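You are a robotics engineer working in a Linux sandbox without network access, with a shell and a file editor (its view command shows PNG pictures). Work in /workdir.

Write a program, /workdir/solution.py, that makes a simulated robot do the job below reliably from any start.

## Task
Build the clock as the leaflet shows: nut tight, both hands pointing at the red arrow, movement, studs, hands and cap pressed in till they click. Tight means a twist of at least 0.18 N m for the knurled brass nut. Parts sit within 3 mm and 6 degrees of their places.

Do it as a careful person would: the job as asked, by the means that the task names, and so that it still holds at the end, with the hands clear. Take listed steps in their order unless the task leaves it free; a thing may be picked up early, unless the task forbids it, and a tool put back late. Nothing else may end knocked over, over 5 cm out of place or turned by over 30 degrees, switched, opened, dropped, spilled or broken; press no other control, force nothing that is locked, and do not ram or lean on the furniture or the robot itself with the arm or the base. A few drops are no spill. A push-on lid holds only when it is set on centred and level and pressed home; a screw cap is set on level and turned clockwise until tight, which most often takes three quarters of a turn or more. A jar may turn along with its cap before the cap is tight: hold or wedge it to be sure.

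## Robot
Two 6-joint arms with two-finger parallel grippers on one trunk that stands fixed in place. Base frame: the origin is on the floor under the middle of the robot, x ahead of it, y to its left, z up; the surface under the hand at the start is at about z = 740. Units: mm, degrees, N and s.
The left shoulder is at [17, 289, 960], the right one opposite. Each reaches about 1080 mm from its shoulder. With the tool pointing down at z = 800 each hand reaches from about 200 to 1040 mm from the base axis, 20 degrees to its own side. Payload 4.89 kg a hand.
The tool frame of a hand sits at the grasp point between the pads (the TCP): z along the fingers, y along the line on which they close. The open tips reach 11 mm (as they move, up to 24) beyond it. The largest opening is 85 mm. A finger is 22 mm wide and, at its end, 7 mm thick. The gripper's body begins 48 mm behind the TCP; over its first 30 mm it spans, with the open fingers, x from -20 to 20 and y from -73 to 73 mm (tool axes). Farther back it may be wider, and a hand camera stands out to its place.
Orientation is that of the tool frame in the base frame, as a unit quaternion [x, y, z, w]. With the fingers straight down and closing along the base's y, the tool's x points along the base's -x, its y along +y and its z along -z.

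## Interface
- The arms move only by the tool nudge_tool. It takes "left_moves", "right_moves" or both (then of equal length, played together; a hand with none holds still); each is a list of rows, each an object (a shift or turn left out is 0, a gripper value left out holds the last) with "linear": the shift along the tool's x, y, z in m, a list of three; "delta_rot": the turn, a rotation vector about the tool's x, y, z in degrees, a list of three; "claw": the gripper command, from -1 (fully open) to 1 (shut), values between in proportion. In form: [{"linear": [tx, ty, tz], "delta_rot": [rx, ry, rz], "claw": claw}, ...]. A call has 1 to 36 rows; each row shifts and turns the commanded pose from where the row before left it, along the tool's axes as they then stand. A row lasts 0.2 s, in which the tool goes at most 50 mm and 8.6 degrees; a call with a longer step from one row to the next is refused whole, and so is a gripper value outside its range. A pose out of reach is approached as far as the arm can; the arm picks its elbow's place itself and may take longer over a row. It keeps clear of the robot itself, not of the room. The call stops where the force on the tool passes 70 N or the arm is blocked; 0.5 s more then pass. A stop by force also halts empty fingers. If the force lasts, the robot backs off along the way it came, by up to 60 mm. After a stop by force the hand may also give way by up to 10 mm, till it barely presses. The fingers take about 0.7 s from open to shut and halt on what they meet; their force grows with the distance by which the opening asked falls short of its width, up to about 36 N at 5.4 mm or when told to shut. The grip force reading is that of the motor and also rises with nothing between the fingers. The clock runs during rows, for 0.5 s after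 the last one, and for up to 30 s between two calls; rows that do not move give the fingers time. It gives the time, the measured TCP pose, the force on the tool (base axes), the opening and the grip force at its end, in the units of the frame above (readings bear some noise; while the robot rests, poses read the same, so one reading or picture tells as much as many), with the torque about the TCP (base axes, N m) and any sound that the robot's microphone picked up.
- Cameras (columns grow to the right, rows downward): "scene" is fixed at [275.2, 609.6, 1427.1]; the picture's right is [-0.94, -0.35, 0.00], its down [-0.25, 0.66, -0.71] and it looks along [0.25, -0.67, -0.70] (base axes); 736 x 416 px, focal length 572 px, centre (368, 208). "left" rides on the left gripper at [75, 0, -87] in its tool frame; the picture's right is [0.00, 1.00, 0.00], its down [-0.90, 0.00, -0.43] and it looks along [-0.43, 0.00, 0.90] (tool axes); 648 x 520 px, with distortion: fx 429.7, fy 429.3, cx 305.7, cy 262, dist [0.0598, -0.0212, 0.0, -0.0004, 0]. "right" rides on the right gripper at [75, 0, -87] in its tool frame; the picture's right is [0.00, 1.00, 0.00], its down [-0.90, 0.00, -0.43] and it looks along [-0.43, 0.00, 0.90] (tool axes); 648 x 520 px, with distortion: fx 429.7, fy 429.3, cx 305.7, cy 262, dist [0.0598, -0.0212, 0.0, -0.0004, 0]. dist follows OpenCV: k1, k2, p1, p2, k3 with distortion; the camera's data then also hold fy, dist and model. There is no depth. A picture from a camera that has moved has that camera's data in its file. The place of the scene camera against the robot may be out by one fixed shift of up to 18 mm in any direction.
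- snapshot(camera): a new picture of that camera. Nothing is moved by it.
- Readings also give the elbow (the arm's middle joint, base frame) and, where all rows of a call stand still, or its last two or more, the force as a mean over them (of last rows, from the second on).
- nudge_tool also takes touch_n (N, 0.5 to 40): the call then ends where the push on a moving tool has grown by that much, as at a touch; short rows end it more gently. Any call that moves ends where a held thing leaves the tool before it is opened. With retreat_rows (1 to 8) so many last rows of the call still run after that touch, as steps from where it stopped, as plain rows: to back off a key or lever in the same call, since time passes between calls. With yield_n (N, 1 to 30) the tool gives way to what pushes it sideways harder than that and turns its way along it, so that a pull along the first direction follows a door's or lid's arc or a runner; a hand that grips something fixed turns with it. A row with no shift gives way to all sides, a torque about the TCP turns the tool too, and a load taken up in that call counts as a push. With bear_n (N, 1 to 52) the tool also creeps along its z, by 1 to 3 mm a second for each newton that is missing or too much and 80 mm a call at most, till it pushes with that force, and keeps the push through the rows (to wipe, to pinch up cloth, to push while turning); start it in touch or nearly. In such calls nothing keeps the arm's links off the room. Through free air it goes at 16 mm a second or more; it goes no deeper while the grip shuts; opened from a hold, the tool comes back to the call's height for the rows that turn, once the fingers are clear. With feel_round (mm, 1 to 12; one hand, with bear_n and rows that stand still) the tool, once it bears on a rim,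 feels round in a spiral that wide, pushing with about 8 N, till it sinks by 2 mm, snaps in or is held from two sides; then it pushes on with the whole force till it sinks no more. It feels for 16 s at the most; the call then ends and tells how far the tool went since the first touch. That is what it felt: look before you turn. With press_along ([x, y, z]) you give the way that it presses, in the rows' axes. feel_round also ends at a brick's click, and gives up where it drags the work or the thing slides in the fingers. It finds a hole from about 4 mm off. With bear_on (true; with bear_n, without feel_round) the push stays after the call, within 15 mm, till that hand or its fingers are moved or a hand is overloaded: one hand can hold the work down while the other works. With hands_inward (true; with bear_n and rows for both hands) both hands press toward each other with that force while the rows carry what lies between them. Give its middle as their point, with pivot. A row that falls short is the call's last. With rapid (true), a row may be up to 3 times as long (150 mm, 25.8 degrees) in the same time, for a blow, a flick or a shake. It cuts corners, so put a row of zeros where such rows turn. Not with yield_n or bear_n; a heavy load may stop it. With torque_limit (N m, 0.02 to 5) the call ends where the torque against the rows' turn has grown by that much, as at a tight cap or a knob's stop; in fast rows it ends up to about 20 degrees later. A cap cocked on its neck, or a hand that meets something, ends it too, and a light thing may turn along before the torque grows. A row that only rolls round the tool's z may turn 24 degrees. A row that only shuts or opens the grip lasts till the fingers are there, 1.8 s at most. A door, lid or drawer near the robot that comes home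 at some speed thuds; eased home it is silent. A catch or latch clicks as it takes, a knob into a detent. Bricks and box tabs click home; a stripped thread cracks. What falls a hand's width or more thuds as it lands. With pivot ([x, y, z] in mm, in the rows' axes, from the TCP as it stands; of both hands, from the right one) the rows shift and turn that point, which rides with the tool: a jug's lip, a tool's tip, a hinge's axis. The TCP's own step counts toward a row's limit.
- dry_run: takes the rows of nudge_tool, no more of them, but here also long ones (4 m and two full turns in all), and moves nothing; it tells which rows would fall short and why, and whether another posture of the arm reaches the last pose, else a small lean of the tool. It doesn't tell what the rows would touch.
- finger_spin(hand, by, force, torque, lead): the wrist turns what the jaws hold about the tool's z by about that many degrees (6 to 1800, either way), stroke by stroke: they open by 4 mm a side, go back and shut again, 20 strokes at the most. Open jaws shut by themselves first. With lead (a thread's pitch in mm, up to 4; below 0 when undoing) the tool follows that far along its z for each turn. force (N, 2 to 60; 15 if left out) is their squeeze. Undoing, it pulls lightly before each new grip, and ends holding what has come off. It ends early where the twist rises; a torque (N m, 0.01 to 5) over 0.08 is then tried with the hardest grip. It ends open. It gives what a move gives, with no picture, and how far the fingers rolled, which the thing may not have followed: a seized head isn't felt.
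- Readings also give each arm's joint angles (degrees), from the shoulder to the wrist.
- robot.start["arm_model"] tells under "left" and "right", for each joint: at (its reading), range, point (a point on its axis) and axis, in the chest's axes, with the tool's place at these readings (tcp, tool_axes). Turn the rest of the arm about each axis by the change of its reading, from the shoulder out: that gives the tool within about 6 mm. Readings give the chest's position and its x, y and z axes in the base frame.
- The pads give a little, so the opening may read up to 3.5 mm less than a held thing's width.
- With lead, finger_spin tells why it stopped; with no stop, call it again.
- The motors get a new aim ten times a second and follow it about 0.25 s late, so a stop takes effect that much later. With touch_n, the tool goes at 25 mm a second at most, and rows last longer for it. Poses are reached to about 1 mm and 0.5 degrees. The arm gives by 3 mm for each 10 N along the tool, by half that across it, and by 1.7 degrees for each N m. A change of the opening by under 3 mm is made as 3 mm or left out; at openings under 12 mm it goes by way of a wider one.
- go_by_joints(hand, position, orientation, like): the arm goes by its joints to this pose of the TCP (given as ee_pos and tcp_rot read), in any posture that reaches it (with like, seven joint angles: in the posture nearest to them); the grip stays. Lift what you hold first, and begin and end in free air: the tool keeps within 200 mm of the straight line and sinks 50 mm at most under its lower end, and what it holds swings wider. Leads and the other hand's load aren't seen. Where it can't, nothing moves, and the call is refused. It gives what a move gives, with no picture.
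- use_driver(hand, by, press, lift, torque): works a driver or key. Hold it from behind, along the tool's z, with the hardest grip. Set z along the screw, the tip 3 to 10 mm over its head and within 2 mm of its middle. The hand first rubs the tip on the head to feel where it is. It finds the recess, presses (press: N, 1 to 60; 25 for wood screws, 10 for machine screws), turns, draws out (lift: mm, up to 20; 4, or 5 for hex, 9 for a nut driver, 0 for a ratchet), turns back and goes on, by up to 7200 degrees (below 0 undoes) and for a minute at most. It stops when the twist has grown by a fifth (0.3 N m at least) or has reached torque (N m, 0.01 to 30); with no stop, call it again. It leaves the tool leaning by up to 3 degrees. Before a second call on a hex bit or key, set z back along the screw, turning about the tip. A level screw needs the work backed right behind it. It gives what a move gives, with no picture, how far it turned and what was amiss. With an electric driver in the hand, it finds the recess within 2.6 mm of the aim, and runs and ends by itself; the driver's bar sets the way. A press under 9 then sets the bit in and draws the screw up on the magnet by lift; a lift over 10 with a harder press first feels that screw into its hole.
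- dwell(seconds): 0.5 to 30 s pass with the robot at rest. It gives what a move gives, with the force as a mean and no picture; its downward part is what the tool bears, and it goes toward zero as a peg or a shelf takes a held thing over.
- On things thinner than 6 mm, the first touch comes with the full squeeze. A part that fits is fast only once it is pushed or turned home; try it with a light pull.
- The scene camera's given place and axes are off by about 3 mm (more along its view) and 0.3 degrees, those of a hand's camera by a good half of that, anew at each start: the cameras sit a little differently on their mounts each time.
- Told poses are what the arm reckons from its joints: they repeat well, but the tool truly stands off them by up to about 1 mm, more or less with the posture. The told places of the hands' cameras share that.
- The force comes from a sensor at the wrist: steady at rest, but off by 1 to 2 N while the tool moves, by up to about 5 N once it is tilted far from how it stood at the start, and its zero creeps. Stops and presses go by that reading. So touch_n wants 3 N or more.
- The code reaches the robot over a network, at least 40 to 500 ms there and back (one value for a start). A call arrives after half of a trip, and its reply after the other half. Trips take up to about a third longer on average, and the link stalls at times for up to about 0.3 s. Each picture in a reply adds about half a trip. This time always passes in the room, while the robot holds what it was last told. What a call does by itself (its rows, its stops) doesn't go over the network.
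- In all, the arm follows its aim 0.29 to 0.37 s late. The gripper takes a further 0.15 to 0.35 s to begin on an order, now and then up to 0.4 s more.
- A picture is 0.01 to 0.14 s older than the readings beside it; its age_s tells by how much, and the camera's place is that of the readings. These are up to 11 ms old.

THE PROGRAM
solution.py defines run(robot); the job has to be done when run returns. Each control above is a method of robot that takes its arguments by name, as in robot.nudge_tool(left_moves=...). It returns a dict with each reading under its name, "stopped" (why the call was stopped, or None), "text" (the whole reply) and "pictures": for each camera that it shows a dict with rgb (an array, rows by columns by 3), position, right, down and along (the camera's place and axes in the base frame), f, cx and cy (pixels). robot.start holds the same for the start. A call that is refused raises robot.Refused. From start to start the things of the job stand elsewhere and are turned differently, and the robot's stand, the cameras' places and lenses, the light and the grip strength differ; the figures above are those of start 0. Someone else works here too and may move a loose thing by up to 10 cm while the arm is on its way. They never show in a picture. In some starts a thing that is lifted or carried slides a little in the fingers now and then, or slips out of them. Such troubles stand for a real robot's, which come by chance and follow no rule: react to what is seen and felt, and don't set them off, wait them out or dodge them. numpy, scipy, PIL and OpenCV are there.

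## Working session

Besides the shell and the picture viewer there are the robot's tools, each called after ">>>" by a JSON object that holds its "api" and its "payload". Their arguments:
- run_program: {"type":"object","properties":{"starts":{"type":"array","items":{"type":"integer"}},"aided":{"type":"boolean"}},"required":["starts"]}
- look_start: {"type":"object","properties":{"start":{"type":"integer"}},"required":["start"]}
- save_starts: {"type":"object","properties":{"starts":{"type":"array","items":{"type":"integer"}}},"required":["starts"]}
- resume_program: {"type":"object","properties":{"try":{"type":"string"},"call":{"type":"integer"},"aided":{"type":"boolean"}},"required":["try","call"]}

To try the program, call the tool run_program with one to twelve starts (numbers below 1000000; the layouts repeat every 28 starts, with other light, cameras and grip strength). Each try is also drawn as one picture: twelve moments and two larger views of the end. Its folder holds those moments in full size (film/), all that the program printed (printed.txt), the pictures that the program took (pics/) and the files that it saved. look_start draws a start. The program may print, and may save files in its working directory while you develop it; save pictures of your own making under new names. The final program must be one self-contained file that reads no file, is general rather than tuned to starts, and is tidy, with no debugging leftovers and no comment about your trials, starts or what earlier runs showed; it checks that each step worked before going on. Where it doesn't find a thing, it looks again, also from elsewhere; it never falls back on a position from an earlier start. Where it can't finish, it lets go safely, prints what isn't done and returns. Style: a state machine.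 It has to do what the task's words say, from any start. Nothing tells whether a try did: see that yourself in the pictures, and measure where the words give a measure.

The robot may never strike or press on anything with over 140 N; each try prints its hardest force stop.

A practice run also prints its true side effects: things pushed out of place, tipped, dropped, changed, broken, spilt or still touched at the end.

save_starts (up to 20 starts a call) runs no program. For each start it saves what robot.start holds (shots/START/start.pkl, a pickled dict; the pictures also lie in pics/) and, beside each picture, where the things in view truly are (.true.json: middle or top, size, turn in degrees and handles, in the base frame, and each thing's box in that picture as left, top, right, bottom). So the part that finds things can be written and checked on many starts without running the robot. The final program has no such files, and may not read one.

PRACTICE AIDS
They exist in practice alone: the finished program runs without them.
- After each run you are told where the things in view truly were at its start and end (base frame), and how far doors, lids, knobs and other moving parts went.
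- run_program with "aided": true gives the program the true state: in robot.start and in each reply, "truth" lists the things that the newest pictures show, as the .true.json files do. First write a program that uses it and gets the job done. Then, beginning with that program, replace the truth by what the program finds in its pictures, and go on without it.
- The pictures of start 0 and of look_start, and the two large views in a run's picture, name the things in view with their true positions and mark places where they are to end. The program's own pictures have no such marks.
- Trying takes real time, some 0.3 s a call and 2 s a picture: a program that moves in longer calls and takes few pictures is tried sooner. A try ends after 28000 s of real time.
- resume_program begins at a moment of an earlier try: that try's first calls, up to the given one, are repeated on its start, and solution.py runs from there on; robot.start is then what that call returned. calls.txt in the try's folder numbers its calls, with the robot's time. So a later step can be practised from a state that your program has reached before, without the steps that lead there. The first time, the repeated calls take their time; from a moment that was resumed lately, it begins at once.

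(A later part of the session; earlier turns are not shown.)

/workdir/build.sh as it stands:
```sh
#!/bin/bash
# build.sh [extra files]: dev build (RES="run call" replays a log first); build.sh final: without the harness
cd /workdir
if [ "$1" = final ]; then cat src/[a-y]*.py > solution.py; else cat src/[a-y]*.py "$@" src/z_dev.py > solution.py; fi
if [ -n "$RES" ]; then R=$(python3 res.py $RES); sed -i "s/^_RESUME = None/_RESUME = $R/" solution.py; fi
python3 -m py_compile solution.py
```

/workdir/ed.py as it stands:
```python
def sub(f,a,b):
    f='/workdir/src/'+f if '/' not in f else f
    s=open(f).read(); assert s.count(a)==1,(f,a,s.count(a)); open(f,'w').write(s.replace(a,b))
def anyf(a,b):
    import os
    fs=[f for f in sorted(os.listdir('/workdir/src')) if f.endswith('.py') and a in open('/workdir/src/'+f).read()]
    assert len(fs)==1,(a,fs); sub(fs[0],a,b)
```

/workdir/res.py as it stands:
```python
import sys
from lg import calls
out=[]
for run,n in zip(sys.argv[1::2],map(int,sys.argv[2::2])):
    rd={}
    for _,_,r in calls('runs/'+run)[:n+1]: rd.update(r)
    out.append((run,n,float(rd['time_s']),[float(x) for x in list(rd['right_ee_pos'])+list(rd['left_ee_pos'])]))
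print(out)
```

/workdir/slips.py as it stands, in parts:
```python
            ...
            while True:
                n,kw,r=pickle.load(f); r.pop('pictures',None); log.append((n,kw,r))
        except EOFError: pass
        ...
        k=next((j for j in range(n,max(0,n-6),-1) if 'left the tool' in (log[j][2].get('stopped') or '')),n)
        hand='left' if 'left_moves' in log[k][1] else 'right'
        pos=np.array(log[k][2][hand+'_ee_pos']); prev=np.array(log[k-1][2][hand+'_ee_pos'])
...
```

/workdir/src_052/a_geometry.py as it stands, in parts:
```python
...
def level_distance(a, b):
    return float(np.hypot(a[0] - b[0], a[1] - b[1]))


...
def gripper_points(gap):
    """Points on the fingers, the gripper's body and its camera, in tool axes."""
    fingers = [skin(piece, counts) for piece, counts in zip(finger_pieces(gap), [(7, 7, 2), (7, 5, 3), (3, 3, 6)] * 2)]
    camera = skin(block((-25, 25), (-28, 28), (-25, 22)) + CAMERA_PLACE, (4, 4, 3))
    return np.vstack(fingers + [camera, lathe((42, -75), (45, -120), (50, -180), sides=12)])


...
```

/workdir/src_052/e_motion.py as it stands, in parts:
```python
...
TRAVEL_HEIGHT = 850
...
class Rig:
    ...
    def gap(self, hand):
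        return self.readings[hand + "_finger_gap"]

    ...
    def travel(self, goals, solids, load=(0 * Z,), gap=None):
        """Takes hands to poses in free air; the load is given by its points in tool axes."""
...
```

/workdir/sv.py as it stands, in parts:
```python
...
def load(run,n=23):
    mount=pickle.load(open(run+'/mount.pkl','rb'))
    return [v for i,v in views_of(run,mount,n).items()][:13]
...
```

```bash
cd /workdir; python3 - <<'E'
s=open('slips.py').read()
s=s.replace("n,kw,r=pickle.load(f); r.pop('pictures',None); log.append((n,kw,r))","n,kw,r=pickle.load(f); r.pop('pictures',None); log.append((n,kw,{**(log[-1][2] if log else {}),**r}))")
s=s.replace("hand='left' if 'left_moves' in log[k][1] else 'right'","k=next(j for j in range(k,0,-1) if log[j][0]=='nudge_tool'); hand='left' if 'left_moves' in log[k][1] else 'right'")
open('slips.py','w').write(s)
E
python3 slips.py 2>&1 | cut -c1-230
```

```text
035_start122 orange stud  stopped in row 3 ( rows 3 from [671. -10. 822.] at [671. -10. 797.] -> [([670.0, -9.0, 22.0], '0', 1)]
035_start122 orange stud  stopped in row 7 ( rows 8 from [ 620. -180.  810.] at [ 465. -107.  850.] -> [([555.0, -99.0, 8.0], '92', 90)]
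035_start132 nut stopped in row 5 ( rows 11 from [ 683. -308.  810.] at [ 709. -202.  852.] -> []
036_start0 movement  rows 1 from [657. -23. 831.] at [657. -23. 831.] -> [([618.0, -31.0, 25.0], '0', 39)]
036_start0 cover  rows 1 from [657. -22. 852.] at [657. -22. 852.] -> [([665.0, 58.0, 22.0], '0', 80)]
036_start0 washer  rows 1 from [656. -22. 851.] at [656. -22. 851.] -> [([623.0, -56.0, 18.0], '0', 47)]
036_start1 movement  rows 1 from [573.  22. 831.] at [573.  22. 831.] -> [([616.0, 59.0, 25.0], '0', 57)]
036_start11 movement  rows 1 from [589. -15. 830.] at [589. -15. 830.] -> []
036_start13 movement  rows 1 from [805. -39. 830.] at [805. -39. 830.] -> [([699.0, -95.0, 8.0], '0', 120)]
036_start2 movement  rows 1 from [701. -34. 830.] at [701. -34. 830.] -> [([686.0, -37.0, 24.0], '0', 15)]
036_start2 cover  rows 1 from [700. -32. 854.] at [700. -32. 854.] -> [([480.0, 250.0, 11.0], '14', 358)]
036_start2 washer  rows 1 from [698. -33. 850.] at [698. -33. 850.] -> [([704.0, -124.0, 18.0], '0', 91)]
036_start4 movement  rows 1 from [635.  36. 831.] at [634.  36. 831.] -> [([500.0, -174.0, 8.0], '0', 249)]
036_start4 cover  rows 1 from [634.  36. 853.] at [634.  36. 853.] -> [([665.0, 110.0, 20.0], '0', 80)]
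036_start4 washer  rows 1 from [635.  37. 852.] at [635.  37. 852.] -> [([647.0, -42.0, 19.0], '0', 80)]
036_start7 movement  rows 1 from [695. -22. 829.] at [695. -22. 829.] -> []
036_start9 movement  rows 1 from [741.  36. 831.] at [741.  36. 831.] -> [([698.0, 33.0, 23.0], '0', 43)]
036_start9 cover  rows 1 from [733.  37. 852.] at [733.  37. 852.] -> [([747.0, 134.0, 20.0], '0', 98)]
036_start9 washer  rows 1 from [726.  38. 850.] at [726.  37. 850.] -> []
036_start9 nut  rows 1 from [719.  79. 856.] at [719.  79. 856.] -> [([718.0, -288.0, 4.0], '0', 367)]
036_start9 hour hand  rows 1 from [728.  36. 857.] at [728.  36. 857.] -> [([730.0, -2.0, 18.0], '0', 38)]
037_start0 movement  rows 1 from [657. -23. 832.] at [656. -23. 832.] -> [([545.0, 42.0, 20.0], '114', 129)]
037_start0 cover  rows 1 from [657. -22. 852.] at [657. -22. 852.] -> [([662.0, 28.0, 22.0], '0', 50)]
037_start0 washer  rows 1 from [656. -23. 850.] at [656. -23. 850.] -> [([730.0, -281.0, 14.0], '0', 268)]
037_start1 movement  rows 1 from [573.  22. 829.] at [573.  22. 829.] -> [([572.0, 18.0, 16.0], '0', 4)]
037_start1 cover  rows 1 from [572.  24. 852.] at [572.  24. 852.] -> []
037_start1 washer  rows 1 from [575.  22. 851.] at [575.  22. 851.] -> [([602.0, -46.0, 18.0], '0', 74)]
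037_start1 nut  rows 1 from [549.  61. 856.] at [549.  62. 856.] -> []
037_start1 hour hand  rows 1 from [572.  23. 856.] at [572.  23. 856.] -> [([625.0, -109.0, 4.0], '0', 142)]
037_start11 movement  rows 1 from [589. -16. 828.] at [589. -16. 828.] -> [([589.0, -18.0, 16.0], '0', 2)]
037_start11 cover  rows 1 from [589. -16. 852.] at [589. -16. 852.] -> [([641.0, -2.0, 21.0], '0', 54)]
037_start11 washer  rows 1 from [590. -16. 851.] at [590. -16. 851.] -> [([660.0, -98.0, 2.0], '0', 108)]
037_start11 nut  rows 1 from [570.  25. 855.] at [570.  25. 855.] -> []
037_start11 hour hand  rows 1 from [590. -17. 856.] at [590. -17. 856.] -> [([646.0, -73.0, 20.0], '0', 79)]
037_start13 movement  rows 1 from [804. -39. 831.] at [804. -39. 831.] -> [([804.0, -41.0, 16.0], '0', 2)]
037_start13 cover  rows 1 from [803. -40. 851.] at [803. -40. 851.] -> [([802.0, 143.0, 5.0], '0', 183)]
037_start13 nut  rows 1 from [795.   5. 856.] at [795.   5. 856.] -> []
037_start2 movement  rows 1 from [701. -34. 831.] at [701. -34. 830.] -> [([614.0, -54.0, 24.0], '0', 89)]
037_start2 cover  rows 1 from [700. -34. 853.] at [700. -34. 853.] -> [([541.0, 160.0, 23.0], '0', 251)]
037_start2 washer  rows 1 from [701. -35. 851.] at [701. -35. 851.] -> []
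037_start2 nut  rows 1 from [695.  11. 855.] at [695.  11. 855.] -> [([660.0, -158.0, 4.0], '0', 173)]
037_start4 movement  rows 1 from [634.  36. 832.] at [634.  36. 832.] -> [([337.0, 99.0, 20.0], '114', 304)]
037_start4 cover  rows 1 from [634.  37. 853.] at [634.  37. 853.] -> [([671.0, 127.0, 22.0], '0', 98)]
037_start4 washer  rows 1 from [636.  34. 850.] at [635.  35. 851.] -> [([680.0, -193.0, 14.0], '0', 232)]
037_start7 movement  rows 1 from [696. -23. 828.] at [696. -23. 828.] -> [([704.0, -5.0, 25.0], '0', 20)]
037_start7 cover  rows 1 from [694. -23. 852.] at [694. -22. 852.] -> []
037_start7 washer  rows 1 from [696. -23. 852.] at [696. -23. 852.] -> [([711.0, 20.0, 18.0], '0', 46)]
037_start9 movement  rows 1 from [742.  36. 830.] at [742.  36. 830.] -> [([701.0, 25.0, 23.0], '0', 42)]
037_start9 cover  rows 1 from [742.  36. 852.] at [742.  36. 852.] -> [([749.0, 79.0, 21.0], '0', 43)]
037_start9 washer  rows 1 from [743.  37. 850.] at [743.  37. 850.] -> [([729.0, -2.0, 16.0], '0', 41)]
037_start9 nut  rows 1 from [723.  78. 855.] at [723.  77. 855.] -> [([705.0, -268.0, 4.0], '0', 346)]
037_start9 hour hand  rows 1 from [742.  38. 856.] at [742.  37. 856.] -> [([746.0, -54.0, 18.0], '0', 91)]
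037_start9 minute hand  rows 1 from [739.  -8. 856.] at [739.  -8. 856.] -> [([751.0, -180.0, 20.0], '0', 173)]
037_start9 cap  rows 1 from [742.  37. 857.] at [742.  37. 857.] -> []
038_start10 washer  rows 1 from [ 722. -245.  822.] at [ 722. -245.  823.] -> []
038_start10 nut  rows 1 from [ 637. -357.  810.] at [ 637. -357.  810.] -> []
038_start10 hour hand  rows 1 from [ 706. -183.  829.] at [ 706. -183.  829.] -> []
038_start10 hour hand  rows 1 from [ 714. -139.  828.] at [ 714. -139.  828.] -> []
038_start10 cap  rows 1 from [ 648. -241.  812.] at [ 648. -241.  812.] -> []
038_start13 washer  rows 1 from [ 784. -330.  823.] at [ 784. -330.  823.] -> []
038_start13 nut  rows 1 from [ 616. -393.  809.] at [ 616. -393.  809.] -> []
038_start13 hour hand  rows 1 from [ 781. -224.  826.] at [ 781. -224.  826.] -> []
038_start13 minute hand  rows 1 from [ 771. -268.  827.] at [ 771. -268.  827.] -> []
038_start13 cap  rows 1 from [ 715. -367.  811.] at [ 715. -367.  811.] -> [([706.0, -403.0, 8.0], '90', 37)]
038_start16 washer  rows 1 from [ 855. -288.  823.] at [ 855. -288.  823.] -> []
038_start16 nut  rows 1 from [ 656. -364.  811.] at [ 656. -364.  811.] -> []
038_start16 hour hand  rows 1 from [ 828. -186.  826.] at [ 828. -186.  826.] -> []
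038_start16 minute hand  rows 1 from [ 829. -230.  826.] at [ 829. -230.  827.] -> []
038_start16 cap  rows 1 from [ 607. -370.  811.] at [ 607. -370.  811.] -> []
038_start20 washer  rows 1 from [ 834. -233.  822.] at [ 834. -233.  822.] -> []
038_start20 nut  rows 1 from [ 682. -309.  810.] at [ 682. -309.  810.] -> []
038_start20 hour hand  rows 1 from [ 823. -129.  826.] at [ 823. -129.  827.] -> []
038_start20 minute hand  rows 1 from [ 817. -174.  826.] at [ 817. -174.  826.] -> []
038_start20 cap  rows 1 from [ 795. -320.  811.] at [ 795. -320.  811.] -> []
038_start27 washer  rows 1 from [ 847. -320.  823.] at [ 847. -320.  823.] -> []
038_start27 nut  rows 1 from [ 593. -398.  810.] at [ 593. -398.  810.] -> []
038_start27 hour hand  rows 1 from [ 817. -220.  827.] at [ 817. -220.  827.] -> []
038_start27 minute hand  rows 1 from [ 819. -265.  827.] at [ 819. -265.  827.] -> []
038_start27 cap  rows 1 from [ 741. -416.  813.] at [ 741. -416.  813.] -> []
038_start3 washer  rows 1 from [ 830. -277.  823.] at [ 830. -277.  823.] -> []
038_start3 nut  rows 1 from [ 633. -348.  809.] at [ 633. -348.  809.] -> []
038_start3 hour hand  rows 1 from [ 803. -174.  826.] at [ 803. -174.  826.] -> []
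038_start3 minute hand  rows 1 from [ 803. -220.  826.] at [ 803. -220.  826.] -> []
038_start3 cap  rows 1 from [ 749. -290.  812.] at [ 749. -290.  812.] -> []
038_start5 washer  rows 1 from [ 751. -242.  824.] at [ 751. -242.  824.] -> []
038_start5 nut  rows 1 from [ 525. -361.  811.] at [ 525. -361.  811.] -> []
038_start5 hour hand  rows 1 from [ 722. -141.  827.] at [ 722. -141.  827.] -> []
038_start5 minute hand  rows 1 from [ 724. -185.  827.] at [ 724. -185.  827.] -> []
038_start5 cap  rows 1 from [ 716. -306.  811.] at [ 716. -306.  811.] -> [([697.0, -341.0, 8.0], '90', 40)]
038_start8 washer  rows 1 from [ 875. -218.  823.] at [ 875. -218.  823.] -> []
038_start8 nut  rows 1 from [ 551. -171.  810.] at [ 551. -171.  810.] -> []
038_start8 hour hand  rows 1 from [ 841. -118.  827.] at [ 841. -118.  827.] -> []
038_start8 minute hand  rows 1 from [ 844. -163.  827.] at [ 844. -163.  827.] -> []
038_start8 cap  rows 1 from [ 593. -233.  811.] at [ 593. -233.  811.] -> []
039_start0 movement  rows 1 from [656. -22. 832.] at [656. -22. 832.] -> [([663.0, -15.0, 36.0], '114', 10)]
039_start1 movement  rows 1 from [572.  23. 829.] at [572.  23. 829.] -> [([566.0, 20.0, 23.0], '0', 7)]
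039_start11 movement  rows 1 from [589. -15. 828.] at [589. -15. 828.] -> [([800.0, 109.0, 20.0], '114', 245)]
039_start11 cover  rows 1 from [588. -16. 854.] at [588. -16. 854.] -> [([693.0, 18.0, 15.0], '20', 111)]
039_start11 washer  rows 1 from [590. -15. 852.] at [590. -15. 852.] -> [([627.0, -28.0, 19.0], '0', 39)]
039_start13 movement  rows 1 from [804. -39. 829.] at [804. -39. 829.] -> [([808.0, -44.0, 16.0], '0', 6)]
039_start2 movement  rows 1 from [701. -34. 831.] at [701. -34. 831.] -> [([701.0, -37.0, 16.0], '0', 3)]
039_start4 movement  rows 1 from [635.  35. 831.] at [634.  35. 831.] -> [([415.0, -129.0, 20.0], '114', 274)]
039_start4 cover  rows 1 from [635.  35. 852.] at [635.  35. 852.] -> [([708.0, 195.0, 14.0], '22', 176)]
039_start4 washer  rows 1 from [634.  35. 848.] at [634.  35. 848.] -> [([651.0, -71.0, 2.0], '0', 108)]
039_start4 nut  rows 1 from [620.  79. 855.] at [620.  79. 855.] -> [([490.0, -280.0, 4.0], '0', 382)]
039_start4 hour hand  rows 1 from [635.  37. 858.] at [635.  37. 858.] -> [([640.0, -100.0, 8.0], '41', 137)]
039_start7 movement  rows 1 from [695. -22. 829.] at [696. -22. 829.] -> [([722.0, 48.0, 24.0], '0', 75)]
039_start7 cover  rows 1 from [696. -23. 852.] at [696. -23. 852.] -> [([727.0, 86.0, 15.0], '20', 113)]
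039_start7 washer  rows 1 from [696. -22. 852.] at [696. -23. 853.] -> []
039_start7 nut  rows 1 from [679.  20. 859.] at [679.  20. 859.] -> [([716.0, -231.0, 22.0], '0', 254)]
039_start7 hour hand  rows 1 from [695. -22. 856.] at [695. -22. 856.] -> [([597.0, -144.0, 4.0], '0', 156)]
039_start7 hour hand stopped in row 3 ( rows 3 from [ 598. -143.  766.] at [ 598. -143.  811.] -> [([610.0, -170.0, 4.0], '0', 30)]
039_start7 minute hand  rows 1 from [652. -34. 856.] at [652. -34. 856.] -> [([526.0, -27.0, 4.0], '0', 126)]
039_start9 movement  rows 1 from [742.  36. 831.] at [742.  36. 831.] -> [([721.0, 31.0, 23.0], '0', 22)]
039_start9 cover  rows 1 from [739.  38. 852.] at [739.  38. 852.] -> [([745.0, 73.0, 22.0], '0', 36)]
039_start9 washer  rows 1 from [737.  38. 852.] at [737.  38. 852.] -> [([753.0, -69.0, 2.0], '0', 108)]
039_start9 nut  rows 1 from [720.  78. 856.] at [720.  77. 856.] -> [([717.0, -319.0, 4.0], '0', 396)]
039_start9 hour hand  rows 1 from [740.  36. 857.] at [740.  36. 857.] -> [([731.0, -104.0, 4.0], '0', 140)]
041_start0 movement  rows 1 from [656. -23. 832.] at [656. -24. 832.] -> [([615.0, -37.0, 23.0], '0', 43)]
041_start0 cover  rows 1 from [656. -22. 852.] at [656. -22. 852.] -> [([690.0, 249.0, 5.0], '0', 273)]
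041_start0 washer  rows 1 from [657. -22. 851.] at [658. -22. 850.] -> [([701.0, -291.0, 19.0], '0', 272)]
041_start1 movement  rows 1 from [573.  22. 828.] at [574.  22. 828.] -> [([855.0, 173.0, 17.0], '90', 319)]
041_start11 movement  rows 1 from [588. -16. 827.] at [588. -16. 827.] -> [([823.0, 175.0, 20.0], '114', 302)]
041_start11 cover  rows 1 from [590. -16. 855.] at [590. -16. 855.] -> [([709.0, 20.0, 5.0], '0', 124)]
041_start11 washer  rows 1 from [588. -15. 850.] at [588. -15. 850.] -> [([667.0, -125.0, 2.0], '0', 136)]
041_start11 nut stopped in row 3 ( rows 3 from [ 510. -335.  765.] at [ 510. -335.  810.] -> []
041_start11 nut  rows 1 from [570.  25. 856.] at [570.  25. 856.] -> []
041_start13 movement  rows 1 from [805. -38. 831.] at [805. -38. 830.] -> [([430.0, 13.0, 20.0], '114', 378)]
041_start13 cover  rows 1 from [801. -40. 852.] at [801. -40. 852.] -> []
041_start13 washer  rows 1 from [803. -39. 851.] at [803. -39. 851.] -> [([785.0, -285.0, 10.0], '0', 246)]
041_start13 nut  rows 1 from [791.   4. 856.] at [791.   4. 856.] -> [([656.0, -293.0, 28.0], '4', 326)]
041_start13 hour hand  rows 1 from [802. -40. 856.] at [802. -40. 856.] -> [([525.0, -53.0, 4.0], '0', 277)]
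041_start13 minute hand  rows 1 from [757. -39. 854.] at [757. -39. 854.] -> [([461.0, -309.0, 4.0], '0', 401)]
041_start13 cap  rows 1 from [801. -40. 855.] at [802. -41. 855.] -> [([727.0, -275.0, 7.0], '0', 246)]
041_start2 movement  rows 1 from [701. -34. 832.] at [701. -34. 832.] -> [([551.0, -95.0, 20.0], '114', 162)]
041_start2 cover  rows 1 from [702. -35. 852.] at [702. -35. 852.] -> [([638.0, 41.0, 19.0], '32', 99)]
041_start2 washer  rows 1 from [702. -33. 852.] at [702. -33. 852.] -> [([714.0, -104.0, 18.0], '0', 72)]
041_start2 washer stopped in row 3 ( rows 3 from [ 714. -104.  781.] at [ 714. -104.  817.] -> [([711.0, -97.0, 18.0], '0', 8)]
041_start2 nut  rows 1 from [686.   9. 856.] at [686.   9. 856.] -> []
041_start2 hour hand  rows 1 from [702. -33. 856.] at [702. -33. 856.] -> [([695.0, -134.0, 4.0], '0', 101)]
041_start4 movement  rows 1 from [634.  36. 832.] at [634.  36. 832.] -> [([543.0, -100.0, 19.0], '79', 163)]
041_start4 cover  rows 1 from [633.  36. 852.] at [633.  36. 852.] -> []
041_start4 washer  rows 1 from [634.  35. 849.] at [634.  35. 849.] -> [([647.0, -42.0, 18.0], '0', 78)]
041_start4 nut  rows 1 from [620.  80. 856.] at [620.  80. 856.] -> []
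041_start4 hour hand  rows 1 from [633.  38. 856.] at [633.  38. 856.] -> [([638.0, -125.0, 4.0], '0', 163)]
041_start7 movement  rows 1 from [696. -22. 829.] at [696. -22. 829.] -> [([756.0, 124.0, 20.0], '114', 158)]
041_start7 cover  rows 1 from [693. -24. 851.] at [693. -23. 851.] -> [([758.0, 190.0, 6.0], '0', 223)]
041_start7 washer  rows 1 from [693. -24. 851.] at [693. -24. 851.] -> [([727.0, -135.0, 2.0], '0', 116)]
041_start7 nut  rows 1 from [680.  19. 856.] at [680.  19. 856.] -> [([735.0, -170.0, 12.0], '0', 197)]
041_start7 hour hand  rows 1 from [692. -21. 857.] at [693. -21. 857.] -> [([702.0, -76.0, 20.0], '0', 56)]
041_start7 minute hand stopped in row 3 ( rows 3 from [ 757. -229.  782.] at [ 757. -229.  826.] -> []
041_start7 minute hand  rows 1 from [650. -37. 856.] at [650. -37. 856.] -> [([768.0, 395.0, 20.0], '0', 448)]
041_start7 cap  rows 1 from [692. -22. 858.] at [692. -22. 858.] -> [([694.0, -139.0, 7.0], '0', 117)]
041_start9 movement  rows 1 from [741.  37. 831.] at [741.  37. 831.] -> [([739.0, 37.0, 23.0], '0', 2)]
041_start9 cover  rows 1 from [742.  37. 853.] at [742.  37. 853.] -> [([750.0, 87.0, 20.0], '0', 51)]
041_start9 washer  rows 1 from [741.  38. 851.] at [741.  38. 851.] -> [([710.0, 69.0, 17.0], '31', 44)]
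042_start2 movement  rows 1 from [701. -34. 832.] at [701. -34. 832.] -> [([551.0, -95.0, 20.0], '114', 162)]
042_start2 cover  rows 1 from [702. -35. 852.] at [702. -35. 852.] -> [([638.0, 41.0, 19.0], '32', 99)]
042_start2 washer  rows 1 from [702. -33. 852.] at [702. -33. 852.] -> [([714.0, -104.0, 18.0], '0', 72)]
042_start2 washer stopped in row 3 ( rows 3 from [ 714. -104.  781.] at [ 714. -104.  817.] -> [([711.0, -97.0, 18.0], '0', 8)]
042_start2 nut  rows 1 from [686.   9. 856.] at [686.   9. 856.] -> []
042_start2 hour hand  rows 1 from [702. -33. 856.] at [702. -33. 856.] -> [([695.0, -134.0, 4.0], '0', 101)]
043_start1 movement  rows 1 from [573.  22. 828.] at [574.  22. 828.] -> [([855.0, 173.0, 17.0], '90', 319)]
044_start13 movement  rows 1 from [805. -38. 831.] at [805. -38. 830.] -> [([430.0, 13.0, 20.0], '114', 378)]
044_start13 cover  rows 1 from [801. -40. 852.] at [801. -40. 852.] -> []
044_start13 washer  rows 1 from [803. -39. 851.] at [803. -39. 851.] -> [([785.0, -285.0, 10.0], '0', 246)]
044_start13 nut  rows 1 from [791.   4. 856.] at [791.   4. 856.] -> [([656.0, -293.0, 28.0], '4', 326)]
044_start13 hour hand  rows 1 from [802. -40. 856.] at [802. -40. 856.] -> [([525.0, -53.0, 4.0], '0', 277)]
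044_start13 minute hand  rows 1 from [757. -39. 854.] at [757. -39. 854.] -> [([461.0, -309.0, 4.0], '0', 401)]
044_start13 cap  rows 1 from [801. -40. 855.] at [802. -41. 855.] -> [([727.0, -275.0, 7.0], '180', 246)]
045_start0 movement  rows 1 from [656. -23. 832.] at [656. -24. 832.] -> [([615.0, -37.0, 23.0], '0', 43)]
045_start0 cover  rows 1 from [656. -22. 852.] at [656. -22. 852.] -> [([690.0, 249.0, 5.0], '0', 273)]
045_start0 washer  rows 1 from [657. -22. 851.] at [658. -22. 850.] -> [([701.0, -291.0, 19.0], '0', 272)]
046_start147 minute hand stopped in row 7 ( rows 16 from [ 755. -231.  827.] at [ 721. -173.  852.] -> [([728.0, -204.0, 20.0], '0', 32)]
046_start151 orange stud  stopped in row 3 ( rows 3 from [ 488. -173.  766.] at [ 488. -173.  811.] -> [([491.0, -165.0, 8.0], '92', 8)]
046_start153 orange stud  stopped in row 3 ( rows 3 from [590. 128. 766.] at [590. 128. 811.] -> [([598.0, 124.0, 8.0], '92', 9)]
046_start156 teal stud at stopped in row 6 ( rows 10 from [605. 170. 819.] at [687.  61. 849.] -> [([659.0, 161.0, 6.0], '180', 104)]
047_start164 orange stud  stopped in row 3 ( rows 3 from [ 557. -167.  806.] at [ 557. -167.  850.] -> [([379.0, -114.0, 8.0], '92', 186)]
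047_start178 movement stopped in row 23  rows 24 from [520. -86. 944.] at [605.  32. 850.] -> [([607.0, 33.0, 26.0], '90', 3)]
047_start178 orange stud  stopped in row 24  rows 24 from [600. 108. 892.] at [572. -36. 824.] -> [([571.0, -37.0, 22.0], '0', 2)]
047_start178 minute hand stopped in row 5 ( rows 7 from [ 706. -182.  827.] at [ 666. -116.  852.] -> [([698.0, -197.0, 20.0], '0', 87)]
048_start153 cover stopped in row 3 ( rows 3 from [803. 235. 762.] at [803. 235. 808.] -> []
049_start143 NUT press 50 stopped in row 1 ( rows 23 from [772.  19. 802.] at [772.  20. 802.] -> []
049_start148 NUT press 50 stopped in row 10  rows 23 from [671.  21. 802.] at [673.  22. 802.] -> []
```

```bash
cd /workdir; python3 - <<'E'
from ed import *
anyf('''        """The lowest way to the goal on which the gripper and its load keep off the solids, else the highest."""
        points = np.vstack([gripper_points(round(self.gap(hand))), load])
        far = level_distance(self.aim[hand][:3, 3], goal[:3, 3]) > 130
        way = None
        for height in range(TRAVEL_HEIGHT if far else TRAVEL_HEIGHT - 50, 1060, 25):
''','''        """The lowest way to the goal on which the gripper and its load keep off the solids, else the highest.

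        A load is carried low even on a long way, so that it doesn't bounce far if it falls.
        """
        points = np.vstack([gripper_points(round(self.gap(hand))), 0 * Z, *load])
        low = len(load) > 0 or level_distance(self.aim[hand][:3, 3], goal[:3, 3]) < 130
        way = None
        for height in range(LOW_HEIGHT if low else TRAVEL_HEIGHT, 1060, 25):
''')
anyf("TRAVEL_HEIGHT = 850\n","LOW_HEIGHT, TRAVEL_HEIGHT = 800, 850\n")
anyf("def travel(self, goals, solids, load=(0 * Z,), gap=None):","def travel(self, goals, solids, load=(), gap=None):")
anyf("self.held.points if self.held else [0 * Z], gap)","self.held.points if self.held else (), gap)")
E
grep -n "travel(\|safe_route" src/*.py exp/trace.py | cut -c1-170; ./build.sh exp/trace.py
```

```text
src/e_motion.py:231:    def safe_route(self, hand, goal, solids, load):
src/e_motion.py:249:    def travel(self, goals, solids, load=(), gap=None):
src/e_motion.py:251:        routes = {hand: [self.aim[hand]] + self.safe_route(hand, goal, solids, load) for hand, goal in goals.items()}
src/g_job.py:76:            self.rig.travel({hand: pose((x, SIDE[hand] * (y + outward), 1130.0) - axes @ CAMERA_PLACE, axes)
src/g_job.py:190:        rig.travel({taker: shifted(taking, 110 * planned.axis)}, self.bench.solids(), gap=kind.width + 16)
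src/g_job.py:358:                self.rig.travel({hand: PARK[hand]}, self.bench.solids())
src/g_job.py:363:        self.rig.travel({hand: goal}, self.bench.solids(), self.held.points if self.held else (), gap)
```

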